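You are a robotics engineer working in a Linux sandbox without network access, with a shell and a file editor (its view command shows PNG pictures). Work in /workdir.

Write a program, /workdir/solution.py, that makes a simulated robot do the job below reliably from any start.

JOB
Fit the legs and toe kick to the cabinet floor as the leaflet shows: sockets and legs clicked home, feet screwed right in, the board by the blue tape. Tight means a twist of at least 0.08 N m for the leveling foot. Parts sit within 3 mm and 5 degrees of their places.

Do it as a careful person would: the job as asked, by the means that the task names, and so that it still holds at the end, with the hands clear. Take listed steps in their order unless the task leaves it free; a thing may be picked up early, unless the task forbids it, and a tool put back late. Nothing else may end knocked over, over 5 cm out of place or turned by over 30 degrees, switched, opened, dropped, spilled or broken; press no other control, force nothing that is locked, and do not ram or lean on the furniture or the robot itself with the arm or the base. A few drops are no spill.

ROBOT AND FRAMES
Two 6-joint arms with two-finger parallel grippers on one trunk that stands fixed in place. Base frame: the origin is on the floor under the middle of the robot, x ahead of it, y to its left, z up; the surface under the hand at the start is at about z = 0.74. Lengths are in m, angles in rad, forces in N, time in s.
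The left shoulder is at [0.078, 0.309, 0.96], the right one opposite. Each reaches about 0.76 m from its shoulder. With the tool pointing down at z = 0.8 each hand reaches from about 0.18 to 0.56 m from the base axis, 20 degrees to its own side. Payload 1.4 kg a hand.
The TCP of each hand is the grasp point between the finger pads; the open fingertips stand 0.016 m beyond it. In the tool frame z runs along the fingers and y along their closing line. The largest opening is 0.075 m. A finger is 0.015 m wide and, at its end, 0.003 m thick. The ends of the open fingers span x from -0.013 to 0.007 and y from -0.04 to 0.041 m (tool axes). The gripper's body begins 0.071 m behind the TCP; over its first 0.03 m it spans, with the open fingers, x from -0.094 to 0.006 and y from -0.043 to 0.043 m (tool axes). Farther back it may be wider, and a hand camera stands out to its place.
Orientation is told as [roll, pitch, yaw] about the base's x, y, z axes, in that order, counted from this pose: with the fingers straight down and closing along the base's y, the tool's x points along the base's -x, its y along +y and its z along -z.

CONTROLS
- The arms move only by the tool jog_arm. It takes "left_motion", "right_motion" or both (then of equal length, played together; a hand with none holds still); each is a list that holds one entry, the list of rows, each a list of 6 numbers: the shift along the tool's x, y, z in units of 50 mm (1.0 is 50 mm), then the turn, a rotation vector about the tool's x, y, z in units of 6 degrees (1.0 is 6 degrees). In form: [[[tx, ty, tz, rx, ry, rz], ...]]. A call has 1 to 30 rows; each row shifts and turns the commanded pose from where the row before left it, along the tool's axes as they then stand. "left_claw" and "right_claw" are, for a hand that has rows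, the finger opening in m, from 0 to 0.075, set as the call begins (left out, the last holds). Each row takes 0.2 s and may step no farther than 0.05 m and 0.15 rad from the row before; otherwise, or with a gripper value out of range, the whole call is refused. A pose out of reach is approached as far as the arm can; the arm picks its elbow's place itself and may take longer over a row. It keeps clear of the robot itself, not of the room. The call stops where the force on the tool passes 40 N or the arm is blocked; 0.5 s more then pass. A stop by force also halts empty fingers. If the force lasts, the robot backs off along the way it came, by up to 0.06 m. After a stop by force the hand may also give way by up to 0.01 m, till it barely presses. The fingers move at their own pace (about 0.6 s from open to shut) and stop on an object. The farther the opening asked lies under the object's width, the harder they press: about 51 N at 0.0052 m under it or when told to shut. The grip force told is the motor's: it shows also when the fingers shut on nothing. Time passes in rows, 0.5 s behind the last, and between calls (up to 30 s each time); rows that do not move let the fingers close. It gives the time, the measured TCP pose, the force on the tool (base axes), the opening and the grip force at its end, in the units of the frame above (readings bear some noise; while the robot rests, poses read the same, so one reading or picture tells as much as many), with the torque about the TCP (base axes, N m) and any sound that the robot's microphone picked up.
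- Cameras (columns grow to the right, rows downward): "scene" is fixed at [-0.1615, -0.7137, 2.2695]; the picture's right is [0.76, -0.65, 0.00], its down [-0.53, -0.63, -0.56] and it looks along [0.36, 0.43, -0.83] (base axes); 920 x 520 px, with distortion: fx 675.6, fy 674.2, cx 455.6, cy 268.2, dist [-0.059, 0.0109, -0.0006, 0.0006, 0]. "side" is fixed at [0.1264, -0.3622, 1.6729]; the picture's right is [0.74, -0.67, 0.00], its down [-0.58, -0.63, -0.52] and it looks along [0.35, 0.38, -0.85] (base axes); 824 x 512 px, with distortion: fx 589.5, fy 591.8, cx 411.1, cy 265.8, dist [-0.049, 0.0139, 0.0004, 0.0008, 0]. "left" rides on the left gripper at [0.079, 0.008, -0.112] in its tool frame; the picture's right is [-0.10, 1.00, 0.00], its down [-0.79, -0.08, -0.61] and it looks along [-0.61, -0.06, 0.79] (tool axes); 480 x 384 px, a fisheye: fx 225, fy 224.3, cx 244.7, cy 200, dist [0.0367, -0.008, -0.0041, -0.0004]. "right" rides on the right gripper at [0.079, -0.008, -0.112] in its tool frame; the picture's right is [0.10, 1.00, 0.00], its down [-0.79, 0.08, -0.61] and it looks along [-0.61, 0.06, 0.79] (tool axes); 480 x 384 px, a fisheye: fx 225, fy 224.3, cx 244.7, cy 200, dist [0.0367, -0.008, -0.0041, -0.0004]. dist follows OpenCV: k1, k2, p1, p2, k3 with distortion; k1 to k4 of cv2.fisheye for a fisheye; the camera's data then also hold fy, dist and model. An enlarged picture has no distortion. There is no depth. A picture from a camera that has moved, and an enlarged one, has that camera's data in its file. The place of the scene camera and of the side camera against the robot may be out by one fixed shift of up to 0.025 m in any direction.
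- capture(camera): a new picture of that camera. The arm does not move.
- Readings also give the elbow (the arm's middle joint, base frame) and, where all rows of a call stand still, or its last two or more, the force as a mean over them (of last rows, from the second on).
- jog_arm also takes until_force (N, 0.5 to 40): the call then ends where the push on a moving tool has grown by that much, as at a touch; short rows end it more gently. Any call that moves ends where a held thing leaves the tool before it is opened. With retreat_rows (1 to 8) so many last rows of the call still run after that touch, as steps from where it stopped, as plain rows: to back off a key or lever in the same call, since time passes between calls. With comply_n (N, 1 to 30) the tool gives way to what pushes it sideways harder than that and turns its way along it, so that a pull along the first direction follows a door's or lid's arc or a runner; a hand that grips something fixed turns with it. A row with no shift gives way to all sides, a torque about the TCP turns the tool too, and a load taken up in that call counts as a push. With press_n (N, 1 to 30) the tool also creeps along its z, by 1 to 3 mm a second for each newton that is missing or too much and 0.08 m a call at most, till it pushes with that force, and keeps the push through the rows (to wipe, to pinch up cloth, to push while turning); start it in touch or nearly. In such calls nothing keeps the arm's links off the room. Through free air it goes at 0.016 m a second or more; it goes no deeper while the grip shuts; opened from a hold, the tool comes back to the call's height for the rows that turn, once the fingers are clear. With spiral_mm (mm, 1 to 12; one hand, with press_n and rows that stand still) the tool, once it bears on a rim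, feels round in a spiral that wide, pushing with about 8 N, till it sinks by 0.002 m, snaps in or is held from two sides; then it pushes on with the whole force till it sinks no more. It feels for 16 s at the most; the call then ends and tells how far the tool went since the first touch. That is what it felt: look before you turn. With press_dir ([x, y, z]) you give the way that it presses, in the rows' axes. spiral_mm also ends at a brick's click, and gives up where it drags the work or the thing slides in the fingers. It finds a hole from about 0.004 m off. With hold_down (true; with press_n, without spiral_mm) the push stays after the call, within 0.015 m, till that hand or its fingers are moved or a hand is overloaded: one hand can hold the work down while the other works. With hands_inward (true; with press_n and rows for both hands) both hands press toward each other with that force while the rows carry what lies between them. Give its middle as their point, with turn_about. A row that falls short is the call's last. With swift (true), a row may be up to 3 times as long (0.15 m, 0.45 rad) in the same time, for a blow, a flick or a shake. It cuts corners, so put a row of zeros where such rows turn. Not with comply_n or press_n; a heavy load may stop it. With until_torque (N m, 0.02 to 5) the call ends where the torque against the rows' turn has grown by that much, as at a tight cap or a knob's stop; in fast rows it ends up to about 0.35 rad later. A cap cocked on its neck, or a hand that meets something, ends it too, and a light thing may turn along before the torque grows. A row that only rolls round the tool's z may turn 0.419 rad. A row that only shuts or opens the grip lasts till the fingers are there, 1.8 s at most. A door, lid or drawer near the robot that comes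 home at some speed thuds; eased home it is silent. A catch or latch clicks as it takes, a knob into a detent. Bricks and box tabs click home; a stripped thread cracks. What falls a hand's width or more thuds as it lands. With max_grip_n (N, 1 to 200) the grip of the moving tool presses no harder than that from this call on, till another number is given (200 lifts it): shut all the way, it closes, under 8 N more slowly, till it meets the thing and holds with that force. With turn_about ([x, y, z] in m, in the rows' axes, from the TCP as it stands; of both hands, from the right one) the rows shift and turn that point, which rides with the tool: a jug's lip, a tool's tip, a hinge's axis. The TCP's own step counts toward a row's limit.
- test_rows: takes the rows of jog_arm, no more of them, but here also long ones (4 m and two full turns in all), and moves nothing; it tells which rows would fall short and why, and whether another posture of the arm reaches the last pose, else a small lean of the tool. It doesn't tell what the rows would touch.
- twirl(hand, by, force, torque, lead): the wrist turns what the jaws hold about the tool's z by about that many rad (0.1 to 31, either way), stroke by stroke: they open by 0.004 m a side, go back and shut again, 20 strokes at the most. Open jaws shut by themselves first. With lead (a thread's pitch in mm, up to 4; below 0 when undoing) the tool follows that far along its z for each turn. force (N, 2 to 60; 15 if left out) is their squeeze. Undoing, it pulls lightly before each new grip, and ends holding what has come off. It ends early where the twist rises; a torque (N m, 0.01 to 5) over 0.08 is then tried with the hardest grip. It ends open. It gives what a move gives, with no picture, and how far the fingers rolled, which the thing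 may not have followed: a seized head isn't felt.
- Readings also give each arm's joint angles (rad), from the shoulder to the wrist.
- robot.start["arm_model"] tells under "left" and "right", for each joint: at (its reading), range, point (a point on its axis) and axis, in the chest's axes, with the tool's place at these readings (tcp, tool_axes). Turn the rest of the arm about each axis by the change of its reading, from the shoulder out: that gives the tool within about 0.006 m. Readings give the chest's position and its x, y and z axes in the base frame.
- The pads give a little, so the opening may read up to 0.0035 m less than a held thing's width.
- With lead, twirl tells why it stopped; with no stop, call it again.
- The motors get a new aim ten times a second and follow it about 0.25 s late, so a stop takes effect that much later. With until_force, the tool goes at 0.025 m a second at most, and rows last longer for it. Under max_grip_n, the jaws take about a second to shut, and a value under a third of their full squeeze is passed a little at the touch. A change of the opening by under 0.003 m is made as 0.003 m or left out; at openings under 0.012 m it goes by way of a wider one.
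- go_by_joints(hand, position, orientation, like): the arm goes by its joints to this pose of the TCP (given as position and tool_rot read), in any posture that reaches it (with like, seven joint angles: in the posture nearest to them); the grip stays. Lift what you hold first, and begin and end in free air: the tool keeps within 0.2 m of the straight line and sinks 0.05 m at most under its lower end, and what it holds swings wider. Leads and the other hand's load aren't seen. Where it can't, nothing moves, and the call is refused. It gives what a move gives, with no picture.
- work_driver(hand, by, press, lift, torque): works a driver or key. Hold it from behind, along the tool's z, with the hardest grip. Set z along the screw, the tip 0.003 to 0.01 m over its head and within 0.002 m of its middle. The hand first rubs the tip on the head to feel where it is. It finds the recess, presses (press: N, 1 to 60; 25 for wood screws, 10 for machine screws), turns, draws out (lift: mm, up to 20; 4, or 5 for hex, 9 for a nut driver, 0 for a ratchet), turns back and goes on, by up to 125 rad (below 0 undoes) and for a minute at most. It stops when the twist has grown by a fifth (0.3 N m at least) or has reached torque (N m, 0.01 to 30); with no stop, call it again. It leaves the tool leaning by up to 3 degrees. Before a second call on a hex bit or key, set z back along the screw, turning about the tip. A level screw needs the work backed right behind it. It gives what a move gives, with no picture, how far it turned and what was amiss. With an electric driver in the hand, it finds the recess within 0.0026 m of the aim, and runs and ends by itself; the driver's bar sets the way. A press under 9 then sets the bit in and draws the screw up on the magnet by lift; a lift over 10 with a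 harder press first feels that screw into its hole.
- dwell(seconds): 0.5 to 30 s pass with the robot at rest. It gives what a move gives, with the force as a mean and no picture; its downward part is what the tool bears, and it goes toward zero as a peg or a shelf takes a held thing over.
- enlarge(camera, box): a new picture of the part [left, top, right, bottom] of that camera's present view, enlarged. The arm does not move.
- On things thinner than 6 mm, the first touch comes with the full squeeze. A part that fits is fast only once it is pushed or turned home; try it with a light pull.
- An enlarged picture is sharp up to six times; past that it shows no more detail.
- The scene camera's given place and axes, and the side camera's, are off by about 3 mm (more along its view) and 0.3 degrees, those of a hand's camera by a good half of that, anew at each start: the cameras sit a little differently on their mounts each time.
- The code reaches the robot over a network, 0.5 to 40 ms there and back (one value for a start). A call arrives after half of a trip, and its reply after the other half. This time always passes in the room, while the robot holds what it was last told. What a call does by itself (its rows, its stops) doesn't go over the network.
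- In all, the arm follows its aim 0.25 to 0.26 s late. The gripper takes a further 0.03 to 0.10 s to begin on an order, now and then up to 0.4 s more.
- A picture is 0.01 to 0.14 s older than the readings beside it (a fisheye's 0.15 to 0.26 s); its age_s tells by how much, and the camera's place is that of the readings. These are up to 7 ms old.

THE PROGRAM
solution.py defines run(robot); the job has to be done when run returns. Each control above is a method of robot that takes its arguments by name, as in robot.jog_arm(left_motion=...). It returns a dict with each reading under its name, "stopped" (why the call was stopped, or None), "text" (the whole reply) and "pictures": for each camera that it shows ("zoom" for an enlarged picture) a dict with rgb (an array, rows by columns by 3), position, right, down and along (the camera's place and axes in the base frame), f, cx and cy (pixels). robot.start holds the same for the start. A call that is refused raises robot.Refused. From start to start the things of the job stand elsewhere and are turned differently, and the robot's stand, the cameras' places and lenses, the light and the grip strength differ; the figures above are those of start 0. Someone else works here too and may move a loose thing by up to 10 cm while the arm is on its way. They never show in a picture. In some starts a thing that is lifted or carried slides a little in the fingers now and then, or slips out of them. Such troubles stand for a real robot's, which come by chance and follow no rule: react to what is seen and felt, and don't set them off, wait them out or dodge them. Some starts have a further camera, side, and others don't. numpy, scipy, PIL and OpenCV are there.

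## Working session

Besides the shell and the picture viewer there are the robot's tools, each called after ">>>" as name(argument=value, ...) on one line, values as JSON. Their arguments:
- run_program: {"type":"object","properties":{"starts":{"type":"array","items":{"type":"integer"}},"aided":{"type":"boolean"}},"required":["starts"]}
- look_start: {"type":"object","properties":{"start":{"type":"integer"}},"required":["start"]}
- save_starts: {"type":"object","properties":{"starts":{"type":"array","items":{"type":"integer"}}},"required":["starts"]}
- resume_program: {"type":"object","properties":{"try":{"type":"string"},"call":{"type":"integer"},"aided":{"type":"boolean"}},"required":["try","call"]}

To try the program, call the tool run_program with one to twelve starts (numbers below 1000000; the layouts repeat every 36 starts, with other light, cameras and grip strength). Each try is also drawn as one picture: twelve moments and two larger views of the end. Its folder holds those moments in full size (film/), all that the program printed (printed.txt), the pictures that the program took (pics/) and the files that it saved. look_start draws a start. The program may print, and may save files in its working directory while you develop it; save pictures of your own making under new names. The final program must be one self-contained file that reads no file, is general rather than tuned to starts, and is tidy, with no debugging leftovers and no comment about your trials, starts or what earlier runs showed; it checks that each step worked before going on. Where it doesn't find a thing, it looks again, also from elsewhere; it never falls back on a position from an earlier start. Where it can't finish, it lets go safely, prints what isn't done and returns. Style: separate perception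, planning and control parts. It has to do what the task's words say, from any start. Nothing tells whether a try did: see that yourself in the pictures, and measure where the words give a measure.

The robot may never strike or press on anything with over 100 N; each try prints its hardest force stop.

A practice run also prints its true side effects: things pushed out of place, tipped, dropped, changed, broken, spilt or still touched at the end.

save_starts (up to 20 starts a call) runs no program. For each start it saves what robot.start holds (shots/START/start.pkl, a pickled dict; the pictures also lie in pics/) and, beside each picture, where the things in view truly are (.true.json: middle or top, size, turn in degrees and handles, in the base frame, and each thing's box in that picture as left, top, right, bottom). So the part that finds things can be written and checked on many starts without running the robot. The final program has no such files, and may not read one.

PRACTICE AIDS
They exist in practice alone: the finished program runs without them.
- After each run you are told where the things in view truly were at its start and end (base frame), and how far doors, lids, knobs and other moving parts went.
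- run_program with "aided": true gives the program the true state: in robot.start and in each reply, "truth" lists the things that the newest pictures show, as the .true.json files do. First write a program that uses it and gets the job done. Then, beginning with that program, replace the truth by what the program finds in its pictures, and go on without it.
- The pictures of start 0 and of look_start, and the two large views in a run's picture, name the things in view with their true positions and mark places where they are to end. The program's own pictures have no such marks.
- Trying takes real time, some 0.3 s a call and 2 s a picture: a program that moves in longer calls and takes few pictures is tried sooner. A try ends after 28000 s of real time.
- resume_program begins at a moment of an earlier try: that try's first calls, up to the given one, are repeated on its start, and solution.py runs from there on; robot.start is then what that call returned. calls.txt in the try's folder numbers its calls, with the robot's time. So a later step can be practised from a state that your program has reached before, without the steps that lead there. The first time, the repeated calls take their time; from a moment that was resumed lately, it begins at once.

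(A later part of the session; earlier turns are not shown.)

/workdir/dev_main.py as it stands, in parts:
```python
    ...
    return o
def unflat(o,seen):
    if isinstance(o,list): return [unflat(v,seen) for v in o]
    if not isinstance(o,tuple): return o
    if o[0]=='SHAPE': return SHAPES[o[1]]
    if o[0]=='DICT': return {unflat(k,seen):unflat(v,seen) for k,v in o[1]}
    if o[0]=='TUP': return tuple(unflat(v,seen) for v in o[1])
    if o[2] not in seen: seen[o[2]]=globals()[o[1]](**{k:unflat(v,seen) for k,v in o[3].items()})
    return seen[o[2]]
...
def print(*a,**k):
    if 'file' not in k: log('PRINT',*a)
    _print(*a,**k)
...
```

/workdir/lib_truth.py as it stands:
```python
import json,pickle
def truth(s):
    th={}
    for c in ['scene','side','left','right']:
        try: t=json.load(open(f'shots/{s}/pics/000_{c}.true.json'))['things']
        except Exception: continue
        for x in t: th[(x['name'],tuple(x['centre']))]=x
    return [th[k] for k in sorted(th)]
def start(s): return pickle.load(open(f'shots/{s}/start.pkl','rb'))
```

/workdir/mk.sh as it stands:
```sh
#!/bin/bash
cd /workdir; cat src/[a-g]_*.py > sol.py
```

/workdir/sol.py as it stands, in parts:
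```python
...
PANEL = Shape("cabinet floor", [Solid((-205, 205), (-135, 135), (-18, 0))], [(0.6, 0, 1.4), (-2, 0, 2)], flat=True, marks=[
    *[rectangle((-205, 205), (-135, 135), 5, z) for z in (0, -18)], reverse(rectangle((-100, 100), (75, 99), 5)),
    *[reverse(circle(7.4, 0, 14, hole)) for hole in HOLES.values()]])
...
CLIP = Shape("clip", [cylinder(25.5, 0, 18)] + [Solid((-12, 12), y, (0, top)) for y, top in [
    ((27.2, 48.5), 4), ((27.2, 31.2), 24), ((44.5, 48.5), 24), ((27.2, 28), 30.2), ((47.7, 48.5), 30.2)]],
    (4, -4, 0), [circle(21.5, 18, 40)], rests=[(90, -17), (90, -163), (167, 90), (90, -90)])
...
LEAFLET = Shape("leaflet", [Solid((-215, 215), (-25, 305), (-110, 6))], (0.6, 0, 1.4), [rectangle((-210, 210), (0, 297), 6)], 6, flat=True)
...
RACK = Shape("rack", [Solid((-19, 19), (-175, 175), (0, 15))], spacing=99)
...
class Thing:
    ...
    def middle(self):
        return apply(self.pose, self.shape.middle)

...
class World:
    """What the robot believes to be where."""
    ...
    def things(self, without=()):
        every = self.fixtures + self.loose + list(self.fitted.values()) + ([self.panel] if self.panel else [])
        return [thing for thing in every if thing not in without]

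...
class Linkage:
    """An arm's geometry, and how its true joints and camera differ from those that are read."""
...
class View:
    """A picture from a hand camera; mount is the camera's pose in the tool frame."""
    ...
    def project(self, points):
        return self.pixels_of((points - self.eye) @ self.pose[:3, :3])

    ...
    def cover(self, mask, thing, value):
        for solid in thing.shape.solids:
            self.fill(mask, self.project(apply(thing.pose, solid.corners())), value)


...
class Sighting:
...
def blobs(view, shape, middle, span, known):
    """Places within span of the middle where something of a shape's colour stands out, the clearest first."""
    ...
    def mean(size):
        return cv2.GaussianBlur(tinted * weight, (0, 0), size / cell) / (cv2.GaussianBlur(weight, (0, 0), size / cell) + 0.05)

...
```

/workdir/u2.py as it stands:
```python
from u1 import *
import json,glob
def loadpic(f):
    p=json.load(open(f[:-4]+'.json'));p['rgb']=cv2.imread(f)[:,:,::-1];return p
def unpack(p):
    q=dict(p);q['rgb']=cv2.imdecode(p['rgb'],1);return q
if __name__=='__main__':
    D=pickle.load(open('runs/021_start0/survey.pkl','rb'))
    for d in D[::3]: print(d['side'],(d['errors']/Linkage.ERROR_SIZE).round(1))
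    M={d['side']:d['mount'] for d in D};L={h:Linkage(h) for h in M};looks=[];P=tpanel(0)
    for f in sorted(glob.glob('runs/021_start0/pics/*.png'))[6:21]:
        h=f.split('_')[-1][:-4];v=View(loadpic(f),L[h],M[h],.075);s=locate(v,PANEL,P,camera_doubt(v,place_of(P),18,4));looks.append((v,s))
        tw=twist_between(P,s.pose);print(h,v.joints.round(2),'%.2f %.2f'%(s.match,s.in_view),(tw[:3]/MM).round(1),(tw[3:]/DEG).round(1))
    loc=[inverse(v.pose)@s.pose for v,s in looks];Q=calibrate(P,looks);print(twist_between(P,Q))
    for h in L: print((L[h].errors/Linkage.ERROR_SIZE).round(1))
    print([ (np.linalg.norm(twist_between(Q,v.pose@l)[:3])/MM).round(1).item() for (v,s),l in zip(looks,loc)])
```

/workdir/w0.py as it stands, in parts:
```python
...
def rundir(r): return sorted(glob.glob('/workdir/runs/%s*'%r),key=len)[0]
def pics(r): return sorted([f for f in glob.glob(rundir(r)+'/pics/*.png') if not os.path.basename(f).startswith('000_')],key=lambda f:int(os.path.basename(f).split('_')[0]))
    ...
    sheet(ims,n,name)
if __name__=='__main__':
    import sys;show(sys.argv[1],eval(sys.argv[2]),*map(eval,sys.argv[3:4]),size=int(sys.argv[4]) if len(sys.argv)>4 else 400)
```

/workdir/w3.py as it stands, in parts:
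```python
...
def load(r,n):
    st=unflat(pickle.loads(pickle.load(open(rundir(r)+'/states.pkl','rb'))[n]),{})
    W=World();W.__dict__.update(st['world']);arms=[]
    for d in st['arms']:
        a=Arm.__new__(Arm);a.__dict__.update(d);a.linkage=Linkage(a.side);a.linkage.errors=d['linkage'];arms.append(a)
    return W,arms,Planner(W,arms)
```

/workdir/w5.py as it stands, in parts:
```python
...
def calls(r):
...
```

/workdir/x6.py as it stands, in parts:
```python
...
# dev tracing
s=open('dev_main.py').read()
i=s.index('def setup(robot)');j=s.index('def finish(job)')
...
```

```bash
cd /workdir; for f in runs/029*/log.txt runs/03[0-2]*/log.txt; do echo -n "$f "; grep -m1 " panel \[" $f | cut -c13-; done | awk '{print $1,$3,$4,$6,$7,$8,$9,$10,$11,$12}' | sed 's/runs.//;s/.log.txt//'; ls -d runs/02[5-9]* | tr '\n' ' '; grep -l "insert_board" runs/*/log.txt | tr '\n' ' '
```

```text
029_start0 runs/029_start25/log.txt runs/029_start3/log.txt runs/029_start5/log.txt runs/030_start25/log.txt runs/030_start37/log.txt runs/030_start38/log.txt runs/030_start42/log.txt runs/030_start44/log.txt runs/030_start46/log.txt
031_start21 [490.9 62.3 -96.5      
031_start23 [472.5 145.6 -95.6      
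031_start25 [324.8 211.2 -88.6      
031_start27 [492.5 19.6 -89.5      
031_start5 [460.4 128.0 -89.0      
032_start1 [371.3 236.6 -89.7 ['[-6.1 7.0 -2.0]', '[6.6 8.3 -1.5]']
032_start10 [481.5 8.9 -94.6 ['[4.2 3.7 0.7]', '[1.5 1.9 0.2]']
032_start11 [382.7 276.3 -88.5 ['[-14.6 -0.3 -0.6]', '[-16.8 -4.0 2.9]']
032_start13 [369.0 71.1 -89.4 ['[0.9 -0.5 -0.9]', '[-4.9 3.9 3.2]']
032_start14 [376.1 202.6 -91.3 ['[-4.3 -0.8 -0.8]', '[1.8 -4.1 -1.3]']
032_start16 [372.0 63.5 -86.7 ['[12.4 -10.4 -1.8]', '[0.1 -2.8 -1.3]']
032_start17 [225.3 481.0 -42.9 ['[-4.3 5.8 2.5]', '[9.8 7.7 2.8]']
032_start2 [369.4 83.7 -87.8 ['[-3.2 5.7 -0.9]', '[-3.8 -0.3 0.9]']
032_start21 [480.5 78.8 -94.3 ['[-23.6 3.5 6.1]', '[5.0 -1.4 -0.5]']
032_start25 [343.1 206.9 -89.5 ['[20.7 -3.5 -7.2]', '[9.0 4.4 -4.0]']
032_start6 [338.3 172.5 -87.0 ['[11.9 1.0 -2.2]', '[7.6 1.0 -1.2]']
032_start8 [427.6 168.8 -96.6 ['[-11.4 4.0 -0.3]', '[7.7 5.0 -4.0]']
runs/025_start0 runs/025_start25 runs/025_start3 runs/025_start5 runs/026_start0 runs/026_start25 runs/026_start4 runs/026_start5 runs/027_start0 runs/027_start25 runs/027_start4 runs/027_start5 runs/028_start5 runs/029_start0 runs/029_start23 runs/029_start25 runs/029_start3 runs/029_start4 runs/029_start5 runs/029_start0/log.txt runs/029_start3/log.txt runs/029_start4/log.txt runs/032_start1/log.txt runs/032_start11/log.txt runs/032_start13/log.txt runs/032_start14/log.txt runs/032_start16/log.txt runs/032_start17/log.txt runs/032_start2/log.txt runs/032_start25/log.txt runs/032_start6/log.txt runs/032_start8/log.txt 
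```

```bash
cd /workdir; grep -n "def find_rack" -A22 src/b_see.py; cat > x33.py <<'EOF'
import cv2,numpy as np,json
from lib_truth import truth
print(sorted({t['name'] for s in range(36) for t in truth(s)}))
ims=[]
for s in (10,27,23,5):
    T=json.load(open(f'shots/{s}/pics/000_scene.true.json'))['things'];b=[t for t in T if t['name']=='toe kick board'][0]
    k=[k for k in b if 'box' in k][0];l,t,r,bt=b[k];im=cv2.imread(f'shots/{s}/pics/000_scene.png');cx,cy=int((l+r)/2),int((t+bt)/2)
    im=cv2.copyMakeBorder(im,200,200,200,200,0);ims.append(cv2.resize(im[cy+200-110:cy+200+130,cx+200-160:cx+200+160],None,fx=2.2,fy=2.2,interpolation=cv2.INTER_CUBIC))
cv2.imwrite('v/a.png',np.vstack([np.hstack(ims[:2]),np.hstack(ims[2:])]))
EOF
python x33.py
```

```text
404:def find_rack(panel, sockets):
405-    """The pose of the strip in which the sockets stand: along the line that most of them are on, beside the panel."""
406-    spots = [apply(inverse(panel.pose), thing.middle)[:2] for thing in sockets if lean_of(thing.pose) < 0.1]
407-    best = 0, None
408-    for first, second in itertools.permutations([spot for spot in spots if abs(spot[0]) < 0.3], 2):
409-        along = unit(second - first)
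410-        votes = sum(abs((spot - first) @ [along[1], -along[0]]) < 4 * MM for spot in spots)
411-        if along[1] > np.cos(9 * DEG) and votes > best[0]:
412-            middle = first + along * (25 * MM - first[1])
413-            best = votes, level(panel.pose @ shift(*middle) @ turn("z", -np.arcsin(along[0])), TABLE_Z)
414-    return best[1]
['cabinet floor', 'cabinet leg', 'leg socket', 'leveling foot', 'toe kick board', 'toe kick clip']
```

View /workdir/v/a.png

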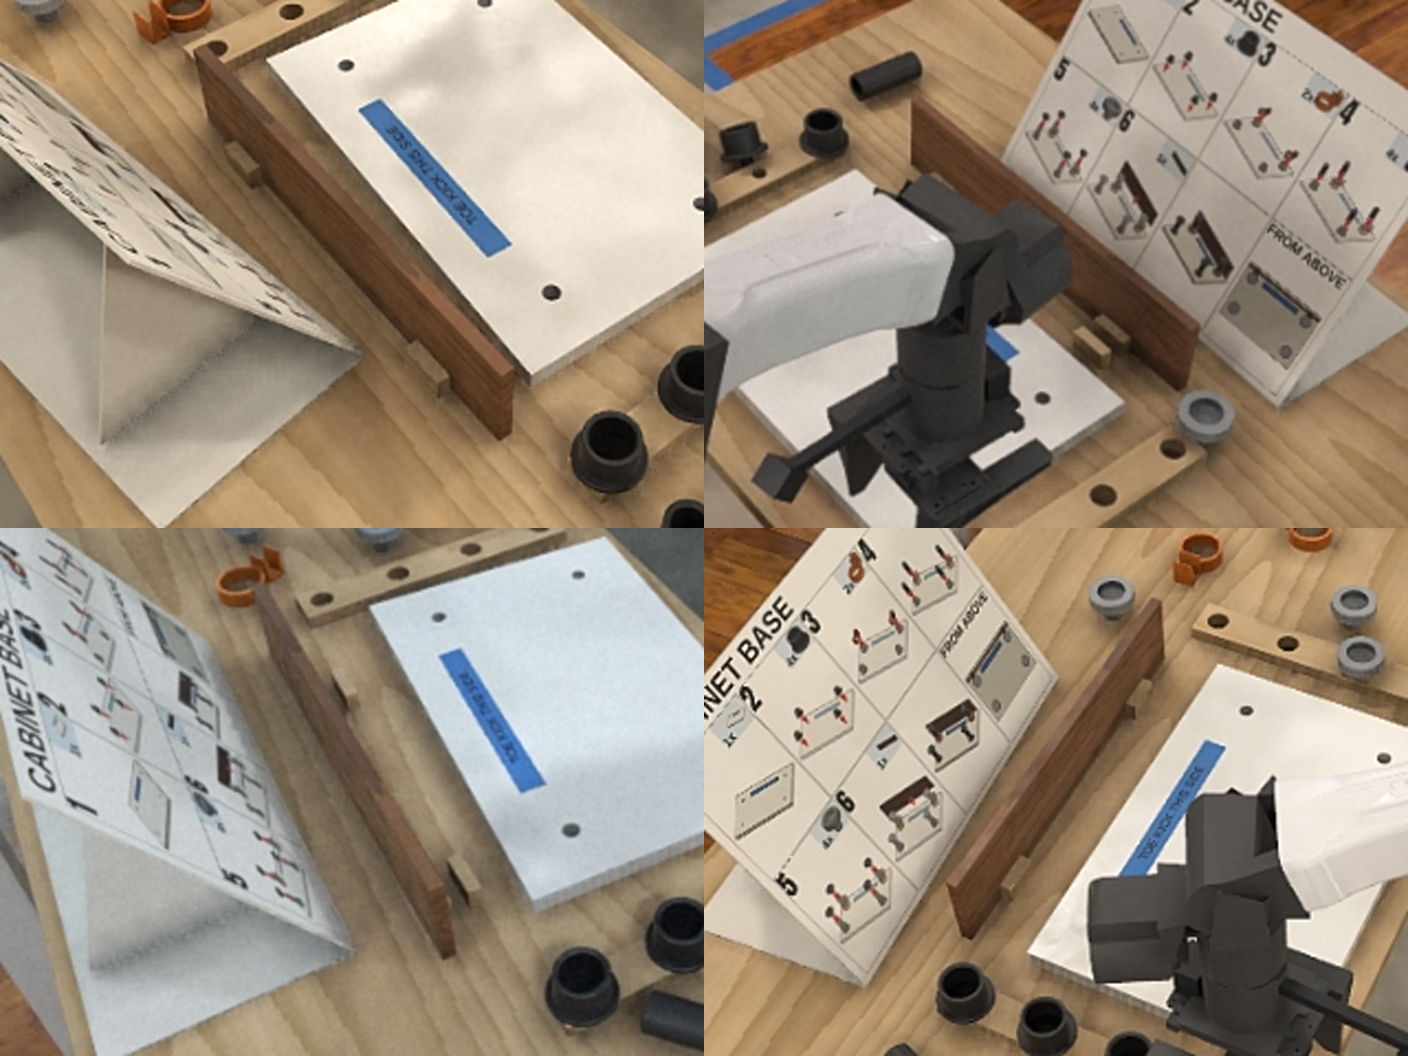

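```bash
cd /workdir; grep -v "see #\|go >\|gauge >" runs/032_start21/log.txt | cut -c1-150 | tail -42; sed -n 260,403p src/b_see.py
```

```text
 226  362.0 leave left left tape-side 0.0710 0.0000 0.0035 False
 226  362.0 let_go left 0.0710
 232  367.3     height_of_fitted > h 0.7 T:clip(-0 11 20 t0 y-1) socket(-1 -1 9 t0 y94)
 232  367.3 CHECKPOINT clip right tape-side
 232  367.3 rake clip@[767.7 -198.1 753.1]/0 right
 239  400.2       ! 6 (right hand): the force on the tool changed by as much as  | None 
 243  407.9 CHECKPOINT clip right tape-side
 243  407.9 find_missing
 246  414.1 rake clip@[737.6 -193.9 754.7]/0 right
 252  438.9       ! 2 (right hand): the force on the tool changed by as much as  | None 
 256  447.4 CHECKPOINT clip right tape-side
 256  447.4 find_missing
 312  517.4 rake clip@[691.1 -212.2 764.2]/90 right
 318  547.8       ! 3 (right hand): the force on the tool changed by as much as  | None 
 322  556.2 CHECKPOINT clip right tape-side
 322  556.2 find_missing
 436  695.3 PRINT Setback: no clip is at hand.
 436  695.3 back_off left
 438  699.9 back_off right
 440  701.3 check_panel
 442  704.3     check_panel > [451.4 80.1 758.0]-94.7
 442  704.3 CHECKPOINT clip right tape-side
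 445  707.0 find_missing
 554  848.6 PRINT Setback: no clip is at hand.
 554  848.6 back_off left
 556  854.6 back_off right
 558  856.2 check_panel
 561  864.9     check_panel > [451.0 79.8 758.3]-94.6
 561  864.9 CHECKPOINT clip right tape-side
 564  867.5 find_missing
 673 1006.9 PRINT Setback: no clip is at hand.
 673 1006.9 back_off left
 675 1011.8 back_off right
 677 1013.4 check_panel
 680 1023.0     check_panel > [450.8 79.2 758.4]-94.7
 680 1023.0 CHECKPOINT clip right tape-side
 683 1025.6 find_missing
 796 1167.2 PRINT Setback: no clip is at hand.
 796 1167.2 back_off left
 798 1172.6 back_off right
 800 1174.1 CHECKPOINT end
 800 1174.1 PRINT CRASH AssertionError('cap') [('play', 1372), ('call', 1342), ('h', 2580), ('g', 2498)]


def camera_doubt(view, point, millimetres, degrees):
    """Covariance of a thing's seeming twist about a point, when the camera's own pose is in doubt."""
    return pivot_doubt(point - view.eye, millimetres, degrees)


def from_above(view, image, xs, ys, height):
    """The image laid out on a level grid, and the mask of the cells that the view shows."""
    pixels = view.project(np.stack(np.broadcast_arrays(xs[None], ys[:, None], height), -1))
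    return sample(image, pixels), sample(view.open, pixels)


def guess_panel(view, count=4):
    """The likeliest poses of a bright oblong with a blue strip on it."""
    cell = 6 * MM
    xs, ys = np.arange(-0.05, 0.95, cell), np.arange(-0.6, 0.8, cell)
    log, shown = from_above(view, view.log, xs, ys, PANEL_Z)
    bright, blue = log[..., 2], log[..., 2] - log[..., 0]
    bright = np.tanh(3 * (bright - np.percentile(bright[shown > 0], 95) + 0.4)) * shown
    blue = np.tanh(3 * np.maximum(blue - np.median(blue[bright > 0.5]) - 0.2, 0)) * shown
    grid = np.stack(np.meshgrid(*[np.arange(-48, 49) * cell] * 2, [0.0]), -1)[:, :, 0]
    found = []
    for yaw in np.arange(0, 360, 4) * DEG:
        x, y, _ = np.moveaxis(apply(turn("z", -yaw), grid), -1, 0) / MM
        outside = np.maximum(np.abs(x) - 205, np.abs(y) - 135)
        strip = (np.abs(x) < 100) & (np.abs(y - 86) < 16)
        inner, outer = (outside < 0) & (outside > -36), (outside > 0) & (outside < 36)
        score = (cv2.filter2D(bright.astype(np.float32), -1, (inner / inner.sum() - outer / outer.sum()).astype(np.float32))
                 + cv2.filter2D(blue.astype(np.float32), -1, (strip / strip.sum()).astype(np.float32)))
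        row, column = np.unravel_index(score.argmax(), score.shape)
        found.append((score.max(), shift(xs[column], ys[row], PANEL_Z) @ turn("z", yaw)))
    return [pose for _, pose in sorted(found, key=lambda item: -item[0])[:3 * count:3]]


def blobs(view, shape, middle, span, known):
    """Places within span of the middle where something of a shape's colour stands out, the clearest first."""
    cell, height = 4 * MM, TABLE_Z + 22 * MM
    xs, ys = (np.arange(centre - span, centre + span, cell) for centre in middle[:2])
    unknown = np.ones(view.open.shape, np.uint8)
    for thing in known:
        view.cover(unknown, thing, 0)
    tinted, shown = from_above(view, view.log @ shape.tints.mean(0), xs, ys, height)
    weight = shown * from_above(view, cv2.erode(unknown, np.ones((5, 5))).astype(np.float32), xs, ys, height)[0]

    def mean(size):
        return cv2.GaussianBlur(tinted * weight, (0, 0), size / cell) / (cv2.GaussianBlur(weight, (0, 0), size / cell) + 0.05)

    response = (mean(13 * MM) - mean(45 * MM)) * cv2.GaussianBlur(weight, (0, 0), 8 * MM / cell)
    rows, columns = np.nonzero((response > 0.2) & (response == cv2.dilate(response, np.ones((9, 9)))))
    order = np.argsort(-response[rows, columns])
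    return [np.array([xs[column], ys[row], height]) for row, column in zip(rows[order], columns[order])]


def identify(view, shapes, spot, support, others, least=0.62):
    """Which of the shapes rests near the spot, and how; None if none of them matches that well."""
    found, aim_doubt = [], camera_doubt(view, spot, 3, 0.6)
    for shape, rest in [(shape, rest) for shape in shapes for rest in shape.rests]:
        tilt = lean_of(rest)
        count = 1 if shape.round and abs(np.sin(tilt)) < 0.1 else 8
        guesses = [shape.resting(spot, support, rest, k * (1 if shape is LEG else 2) * np.pi / count) for k in range(count)]
        trials = [(*search(view, shape, guess, aim_doubt + doubt((spread, spread, 1), (1.5, 1.5, 18)), others, count=300 + 600 // count), guess)
                  for guess in guesses for spread in ((12, 4) if count == 1 else (12,))]
        for pose, score, guess in sorted(trials, key=lambda trial: -trial[1])[:2]:
            if score > 0.3:
                guess = moved(guess, twist_between(guess, pose) * [1, 1, 0, 0, 0, 1])
                sighting = refine(view, shape, pose, guess, aim_doubt + doubt((6, 6, 1), (2, 2, 10)), others)
                likely = 0.15 * (tilt == 0 and shape.round) - 0.1 * (tilt > 3)
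                if sighting.match > 0.5 and has_colour(view, shape, sighting.pose, others):
                    found.append((sighting.match + 0.5 * sighting.detail + likely, sighting, shape))
    _, sighting, shape = max(found, key=lambda item: item[0], default=(0, None, None))
    return Thing(shape, sighting.pose, shape is not LEG) if found and sighting.good(max(least, 1.42 - sighting.in_view), 0.55) else None


def has_colour(view, shape, pose, others):
    """Whether the inside of a shape's outline has that shape's colour, nearly all the way round."""
    outline = Outline(view, shape, pose, others)
    if np.count_nonzero(outline.border) < 10:
        return False
    pixels, across = outline.pixels[outline.border], outline.normals[outline.border] * 2 * MM * view.scale(place_of(pose))
    change = sample(view.log, pixels - across) - sample(view.log, pixels + across)
    least, usual = np.percentile(shape.contrast(change), [25, 50])
    brighter, on_wood = np.median(change.mean(1)), np.median(change[:, 2] - change[:, 0]) > 0.15
    if shape is FOOT:
        return least > (0.45 if on_wood else 0.25) and usual < 3 and (-0.3 if on_wood else -0.75) < brighter < 0.6
    return least > 0.28 and usual > 0.45 and (shape is CLIP or brighter < -0.22)


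def tell_ends(view, leg, others):
    """Settle which way round a leg is, if the view shows whether one of its ends is open."""
    upper = apply(inverse(leg.pose), view.eye)[2] > 40 * MM
    end = (leg.pose if upper else leg.pose @ LEG_FLIPPED) @ shift(0, 0, 80 * MM)
    bore = apply(end, np.vstack([circle(radius, 0, 12)[:, :3] for radius in (3, 6, 8.5)]))
    rim = apply(end, circle(13.3, 0, 24)[:, :3])
    if unit(view.eye - place_of(end)) @ end[:3, 2] > 0.25 and view.shows(np.vstack([bore, rim]), others).mean() > 0.9:
        grey = view.log.mean(2)
        depth = np.median(sample(grey, view.project(rim))) - np.percentile(sample(grey, view.project(bore)), 30)
        if depth > 0.3 or abs(depth) < 0.12:
            leg.pose = leg.pose if upper == (depth > 0.3) else leg.pose @ LEG_FLIPPED
            leg.ends_known = True


def find_channel(view, home, others):
    """The pose of a fitted clip that may be turned any way from its home; None if its channel is hidden."""
    others, trials = [*others, Thing(CLIP_RING, home)], []
    for guess in home @ turn("z", np.arange(0, 360, 20) * DEG):
        unsure = pivot_doubt(guess[:3, :3] @ CLIP_CHANNEL.middle, 1.0, (0.3, 0.3, 8))
        pose, score = search(view, CLIP_CHANNEL, guess, unsure, others, rounds=5, count=160)
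        trials.append(((score - 0.3) * np.count_nonzero(Outline(view, CLIP_CHANNEL, pose, others).border), pose, unsure))
    _, pose, unsure = max(trials, key=lambda trial: trial[0])
    sighting = refine(view, CLIP_CHANNEL, pose, pose, unsure, others)
    return home @ turn("z", yaw_of(inverse(home) @ sighting.pose)) if sighting.good(0.45, 0.3) else None


def calibrate(panel_pose, looks):
    """Fit the arms' errors and the panel's pose to (view, sighting of the panel) pairs; returns that pose."""
    linkages = list(dict.fromkeys(view.linkage for view, _ in looks))
    seen = []
    for view, sighting in looks:
        lever = carried(place_of(sighting.pose) - place_of(view.linkage.true_pose(view.joints)))
        play = lever @ view.linkage.jacobian(view.joints) * 0.15 * DEG
        weight = inverse(np.linalg.cholesky(sighting.covariance + play @ play.T + doubt(0.5, 0.05)))
        seen.append((view, inverse(view.pose) @ sighting.pose, weight))

    def panel_at(values):
        return shift(values[0], values[1], 0) @ level(panel_pose, PANEL_Z) @ turn("z", values[2])

    def misses(values):
        for linkage, errors in zip(linkages, values[3:].reshape(len(linkages), -1)):
            linkage.errors = errors * Linkage.ERROR_SIZE
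        usual = [place_of(linkage.true_pose(Linkage.USUAL) - linkage.forward(Linkage.USUAL)) / (5 * MM) for linkage in linkages]
        return np.concatenate([values[3:]] + usual + [
            weight @ twist_between(panel_at(values), view.linkage.camera_pose(view.joints, view.mount) @ local)
            for view, local, weight in seen])

    start = np.concatenate([np.zeros(3)] + [linkage.errors / Linkage.ERROR_SIZE for linkage in linkages])
    best = least_squares(misses, start, loss="cauchy", f_scale=3.0, x_scale="jac", max_nfev=25).x
    misses(best)
    for (view, sighting), (_, local, _) in zip(looks, seen):
        view.update_pose()
        sighting.pose = view.pose @ local
    return panel_at(best)
```

```bash
cd /workdir; grep "see #" runs/032_start21/log.txt | sed -n '/ 322 /,$p' | head -5; python - <<'EOF'
from w0 import *
P=pics('032_start21');print([(i+1,os.path.basename(p)) for i,p in enumerate(P) if 98<=i+1<=128])
EOF
OMP_NUM_THREADS=1 python w0.py 032_start21 "[100,101,102,103,104,105,106,107,108,109,110,111]" 4 330; cat x21.py
```

```text
[(98, '198_left.png'), (99, '199_zoom.png'), (100, '214_left.png'), (101, '215_zoom.png'), (102, '220_zoom.png'), (103, '222_zoom.png'), (104, '224_zoom.png'), (105, '227_zoom.png'), (106, '230_right.png'), (107, '231_zoom.png'), (108, '239_zoom.png'), (109, '243_zoom.png'), (110, '245_zoom.png'), (111, '247_zoom.png'), (112, '250_zoom.png'), (113, '252_zoom.png'), (114, '253_left.png'), (115, '254_zoom.png'), (116, '256_left.png'), (117, '257_zoom.png'), (118, '267_left.png'), (119, '268_zoom.png'), (120, '272_zoom.png'), (121, '274_zoom.png'), (122, '283_right.png'), (123, '284_zoom.png'), (124, '286_zoom.png'), (125, '289_zoom.png'), (126, '297_right.png'), (127, '299_right.png'), (128, '300_zoom.png')]
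from w0 import *
import sol
r='031_start21';P=pics(r)
st=pickle.load(open(rundir(r)+'/states.pkl','rb'));st=dict(pickle.loads(st[min(st)])[1]);A={dict(a[1])['side']:dict(a[1]) for a in st['arms']}
spot=np.array([.765,-.2,.762]);ims=[]
for k,f in enumerate(P[:147]):
    p=loadpic(f);h='left' if p['position'][1]>.08 else 'right'
    L=Linkage(h);L.errors=A[h]['linkage'];v=View(p,L,A[h]['mount'],.075)
    u=v.project(spot)
    if (u>0).all() and (u<v.size).all() and 'zoom' in f:
        t=identify(v,[CLIP],spot,TABLE_Z,[],0.3)
        x=max((locate(v,CLIP,CLIP.resting(spot,TABLE_Z,0,y),doubt((12,12,3),(2,2,20))) for y in np.arange(8)*np.pi/4),key=lambda s:s.match+s.detail)
        print(k+1,h,u.round(),t and t.middle,'m%.2f d%.2f v%.2f'%(x.match,x.detail,x.in_view),has_colour(v,CLIP,x.pose,[]));ims.append(draw(v,[(CLIP,x.pose,[])],330/v.size[1]))
sheet(ims[:8],4,'a')
```

View /workdir/v/a.png

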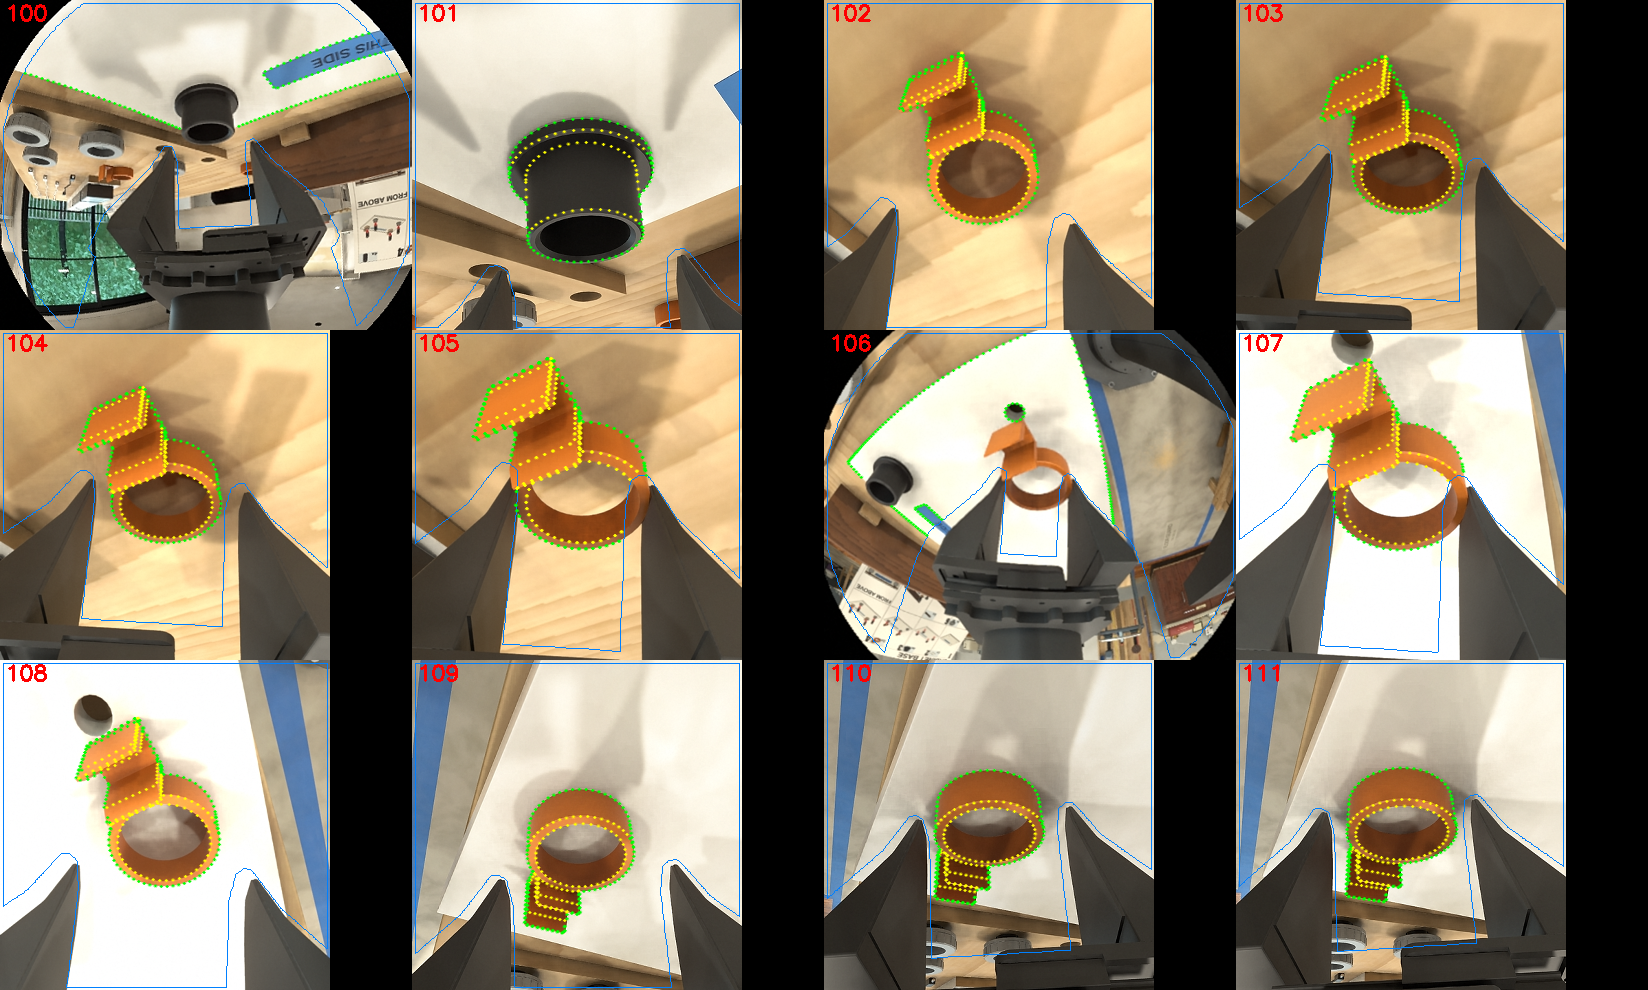

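```bash
cd /workdir; grep "see #" runs/032_start21/log.txt | awk '$1>=232 && $1<=330' | cut -c1-120; python - <<'EOF'
from w0 import *
P=pics('032_start21');C=open(rundir('032_start21')+'/calls.txt').read().split('\n');print(C[:3]);print(len(P))
print([(i+1,os.path.basename(p)[:-4]) for i,p in enumerate(P) if 129<=i+1<=215])
EOF
```

```text
 232  367.3       see #119 clip m0.80 d0.80 v0.82 [0.0 -0.5 0.7][-0.1 0.1 -1.0]
 235  395.8       see #120 clip m0.91 d0.78 v0.93 [0.7 6.2 1.3][0.0 -0.2 0.0]
 237  397.2       see #121 clip m0.90 d0.74 v0.88 [-0.2 -0.0 -0.0][-0.0 -0.1 0.0]
 248  434.9       see #124 clip m0.82 d0.74 v1.00 [-0.5 0.9 -0.3][0.0 -0.1 -0.3]
 250  436.6       see #125 clip m0.82 d0.71 v0.93 [-0.3 1.2 0.4][0.1 -0.0 0.1]
 314  541.0       see #170 clip m0.64 d0.64 v0.99 [0.9 2.3 -0.5][0.3 0.0 -0.2]
 316  544.0       see #171 clip m0.64 d0.64 v0.98 [-0.8 3.9 -0.9][0.2 0.1 0.4]
['1 0.1 s capture', '2 0.1 s capture', '3 3.3 s jog_arm']
535
[(129, '302_right'), (130, '303_zoom'), (131, '304_zoom'), (132, '307_right'), (133, '308_zoom'), (134, '309_zoom'), (135, '310_zoom'), (136, '312_right'), (137, '313_zoom'), (138, '314_zoom'), (139, '315_zoom'), (140, '316_zoom'), (141, '317_zoom'), (142, '320_left'), (143, '321_zoom'), (144, '322_zoom'), (145, '324_left'), (146, '325_zoom'), (147, '326_zoom'), (148, '328_zoom'), (149, '329_zoom'), (150, '330_zoom'), (151, '331_zoom'), (152, '332_zoom'), (153, '334_left'), (154, '335_zoom'), (155, '336_zoom'), (156, '337_zoom'), (157, '338_zoom'), (158, '339_zoom'), (159, '340_zoom'), (160, '341_zoom'), (161, '343_left'), (162, '344_zoom'), (163, '345_zoom'), (164, '346_zoom'), (165, '347_zoom'), (166, '348_zoom'), (167, '349_zoom'), (168, '353_right'), (169, '354_zoom'), (170, '356_zoom'), (171, '358_zoom'), (172, '367_right'),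 (173, '368_zoom'), (174, '369_zoom'), (175, '370_zoom'), (176, '372_right'), (177, '373_zoom'), (178, '375_right'), (179, '376_zoom'), (180, '377_zoom'), (181, '379_right'), (182, '380_zoom'), (183, '381_zoom'), (184, '382_zoom'), (185, '384_zoom'), (186, '385_zoom'), (187, '387_right'), (188, '388_zoom'), (189, '389_zoom'), (190, '390_zoom'), (191, '391_zoom'), (192, '392_zoom'), (193, '393_zoom'), (194, '394_zoom'), (195, '397_left'), (196, '398_zoom'), (197, '399_zoom'), (198, '401_left'), (199, '402_zoom'), (200, '403_zoom'), (201, '404_zoom'), (202, '405_zoom'), (203, '406_zoom'), (204, '407_zoom'), (205, '410_left'), (206, '411_zoom'), (207, '412_zoom'), (208, '413_zoom'), (209, '414_zoom'), (210, '415_zoom'), (211, '416_zoom'), (212, '417_zoom'), (213, '419_left'), (214, '420_zoom'), (215, '421_zoom')]
```

```bash
cd /workdir; OMP_NUM_THREADS=1 python w0.py 032_start21 "[121,125,126,127,128,169,171,172,173,174,177,179]" 4 330; grep -n "def rake" -A32 src/c_plan.py
```

```text
283:    def rake(self, things):
284-        """A thing, an arm, the pose in which its shut fingers hook that thing, and the shift that draws it nearer."""
285-        best = (np.inf,)
286-        for thing, arm in itertools.product(things, self.arms):
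287-            bearing = np.arctan2(*(thing.middle - arm.linkage.base)[1::-1])
288-            for heading in bearing + np.array([0, -15, 15, -30, 30]) * DEG:
289-                outward, axis = np.array([np.cos(heading), np.sin(heading), 0]), thing.pose[:3, 2]
290-                if abs(axis[2]) > 0.8 and thing.shape in BORES:
291-                    radius, height = BORES[thing.shape]
292-                    hooks = [apply(thing.pose, height * UP) - radius * outward]
293-                else:
294-                    across = unit(np.cross(axis, UP)) * np.sign(np.cross(axis, UP) @ outward)
295-                    hooks = [thing.middle + along * MM * axis + 16 * MM * unit(0.7 * across + UP) for along in (-25, 0, 25)]
296-                tools = np.array([shift(*hook) @ turn("z", heading) @ turn("y", -pitch * DEG) @ FINGERS_DOWN
297-                                  @ shift(-6 * MM, 0, -5 * MM) @ turn("z", roll * DEG) for hook, pitch, roll in
298-                                  itertools.product(hooks, (40, 48, 54, 60, 66), (-90, -60, -30, 0, 30, 60, 90))])
299-                for length in (70 * MM, 50 * MM, 30 * MM):
300-                    draw = shift(*-length * outward)
301-                    points = np.vstack([apply(shift(*-share * length * outward) @ thing.pose, thing.shape.corners) for share in (0.5, 1)])
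302-                    gap = min(other.shape.distance(apply(inverse(other.pose), points)).min() for other in self.world.things([thing]))
303-                    costs = (sum(self.pose_costs(arm, poses, 0.0, 25 * MM, [thing]) for poses in (tools, draw @ tools))
304-                             + 300 * max(8 * MM - gap, 0) - 30 * length + 4 * abs(heading - bearing) + self.random.random(len(tools)))
305-                    if costs.min() < best[0]:
306-                        best = costs.min(), thing, arm, tools[costs.argmin()], -length * outward
307-        if len(best) == 1:
308-            raise Setback(f"a {things[0].shape.name} is out of reach")
309-        return best[1:]
310-
311-    def panel_pull(self):
312-        """An arm, the pose in which its shut fingers hook the panel, and the shift that brings the board's place well within reach.
313-
314-        None where the panel is near enough as it lies, or has no room to move.
315-        """
```

View /workdir/v/a.png

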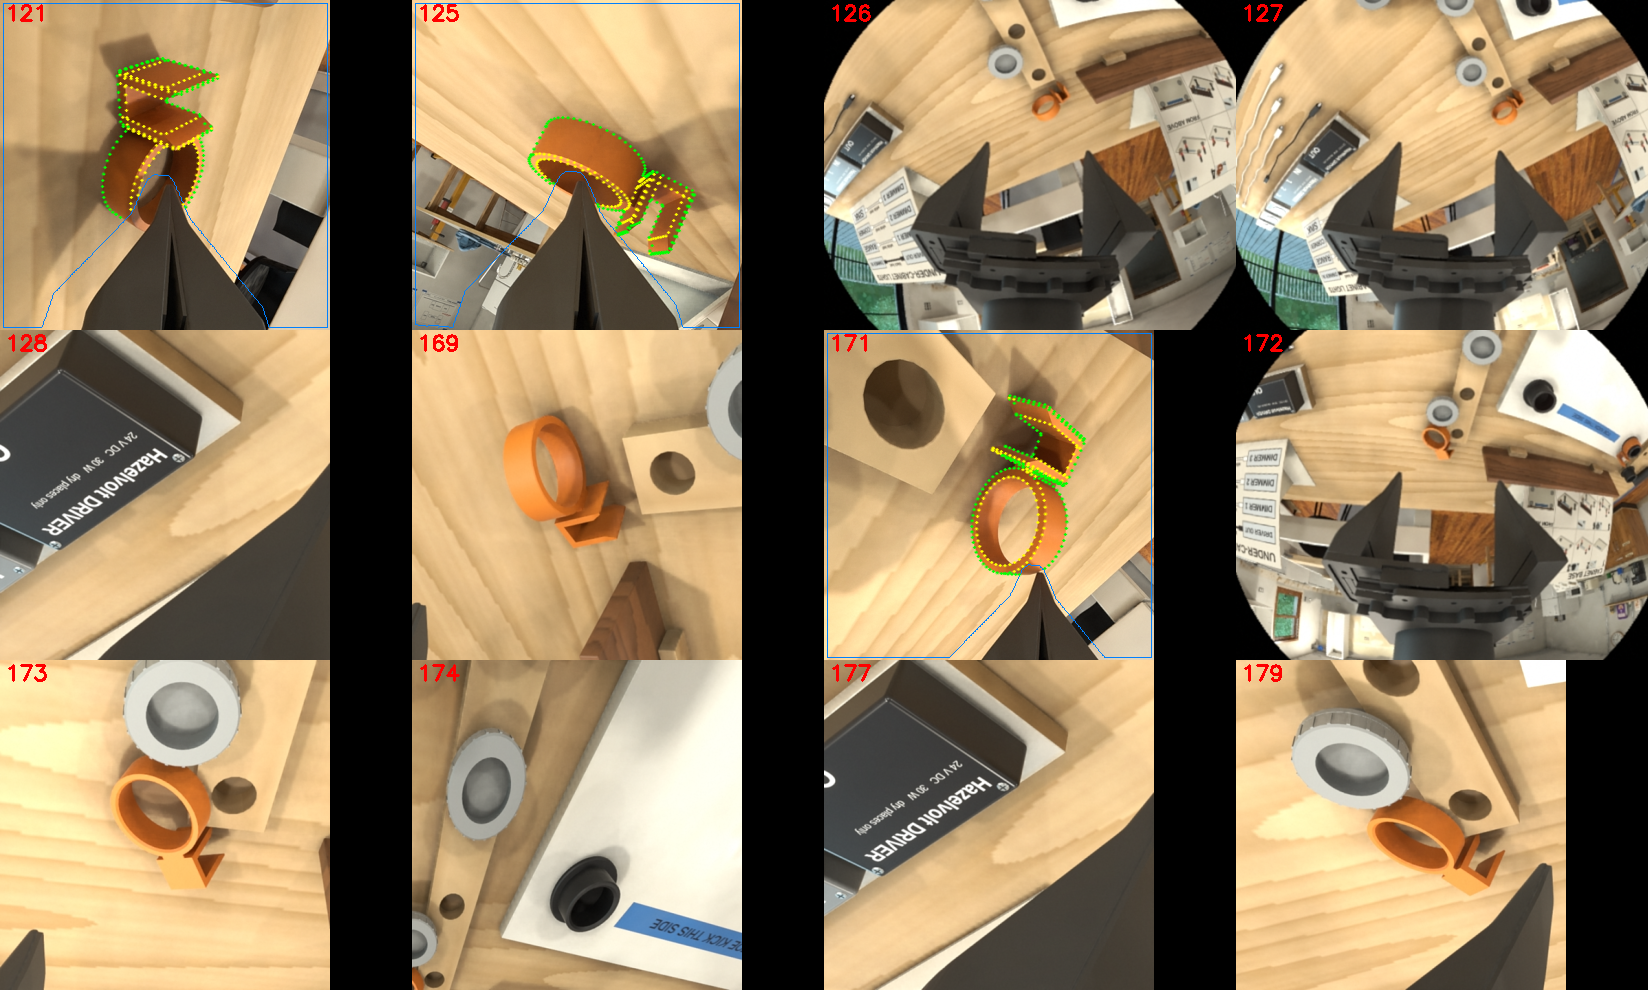

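```bash
cd /workdir; ./mk.sh; cat > x34.py <<'EOF'
from w0 import *
import sol,time
r='032_start21';P=pics(r)
src=open('dev_main.py').read();exec(src[src.index('def unflat'):src.index('STATES=')])
S=pickle.load(open(rundir(r)+'/states.pkl','rb'));st=unflat(pickle.loads(S[256]),{});A={a['side']:a for a in st['arms']};W=World();W.__dict__.update(st['world'])
def vw(k,h='right'):
    L=Linkage(h);L.errors=A[h]['linkage'];return View(loadpic(P[k-1]),L,A[h]['mount'],.075)
others=[t for t in W.things() if t.shape not in(PANEL,RACK,LEAFLET)]
if __name__=='__main__':
  print(W.last_seen,[(t.shape.name,t.middle.round(3)) for t in others])
  for k in (126,127,129,168):
    v=vw(k);print(k,[s.round(3) for s in blobs(v,CLIP,np.array([.69,-.21,.76]),.25,others)],[s.round(3) for s in blobs(v,CLIP,np.array([.69,-.21,.76]),.25,[])][:4])
EOF
OMP_NUM_THREADS=1 python x34.py
```

```text
[ 0.6727 -0.2202  0.7548] [('robot', array([0.027, 0.   , 1.185])), ('board', array([0.674, 0.075, 0.784])), ('socket', array([0.46 , 0.344, 0.761])), ('leg', array([0.456, 0.407, 0.779])), ('socket', array([0.63 , 0.344, 0.761])), ('leg', array([0.629, 0.447, 0.755])), ('leg', array([0.394, 0.473, 0.755])), ('leg', array([0.49 , 0.475, 0.755])), ('foot', array([ 0.576, -0.231,  0.757])), ('foot', array([ 0.388, -0.276,  0.76 ])), ('foot', array([ 0.459, -0.196,  0.759])), ('foot', array([ 0.375, -0.196,  0.759])), ('socket', array([0.541, 0.228, 0.767])), ('socket', array([ 0.515, -0.081,  0.767])), ('clip', array([0.542, 0.227, 0.779]))]
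126 [array([0.936, 0.036, 0.762])] [array([ 0.688, -0.184,  0.762]), array([0.936, 0.036, 0.762]), array([ 0.936, -0.028,  0.762]), array([ 0.936, -0.128,  0.762])]
127 [] [array([ 0.684, -0.184,  0.762]), array([0.936, 0.016, 0.762]), array([ 0.936, -0.024,  0.762]), array([ 0.936, -0.172,  0.762])]
129 [array([ 0.684, -0.216,  0.762]), array([ 0.936, -0.084,  0.762])] [array([ 0.684, -0.216,  0.762]), array([ 0.936, -0.012,  0.762]), array([ 0.68 , -0.104,  0.762]), array([ 0.728, -0.116,  0.762])]
168 [array([ 0.688, -0.188,  0.762]), array([0.936, 0.036, 0.762]), array([ 0.936, -0.328,  0.762]), array([ 0.936, -0.112,  0.762]), array([ 0.936, -0.208,  0.762]), array([ 0.936, -0.46 ,  0.762])] [array([ 0.688, -0.188,  0.762]), array([ 0.516, -0.064,  0.762]), array([0.936, 0.036, 0.762]), array([ 0.7  , -0.06 ,  0.762])]
```

```bash
cd /workdir; grep -n "cover(" src/*.py; cat > x35.py <<'EOF'
from x34 import *
for k in (126,127):
    v=vw(k);p=np.array([.686,-.184,.762])
    for t in others:
        m=np.ones(v.open.shape,np.uint8);v.cover(m,t,0);u=v.project(p).astype(int)
        if m[u[1]-6:u[1]+6,u[0]-6:u[0]+6].min()==0: print(k,t.shape.name,m.mean())
EOF
OMP_NUM_THREADS=1 python x35.py
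```

```text
src/b_see.py:90:    def cover(self, mask, thing, value):
src/b_see.py:301:        view.cover(unknown, thing, 0)
src/g_job.py:92:    def recover(self):
src/g_job.py:111:                    self.recover()
126 robot 0.6440321180555556
127 robot 0.3662163628472222
```

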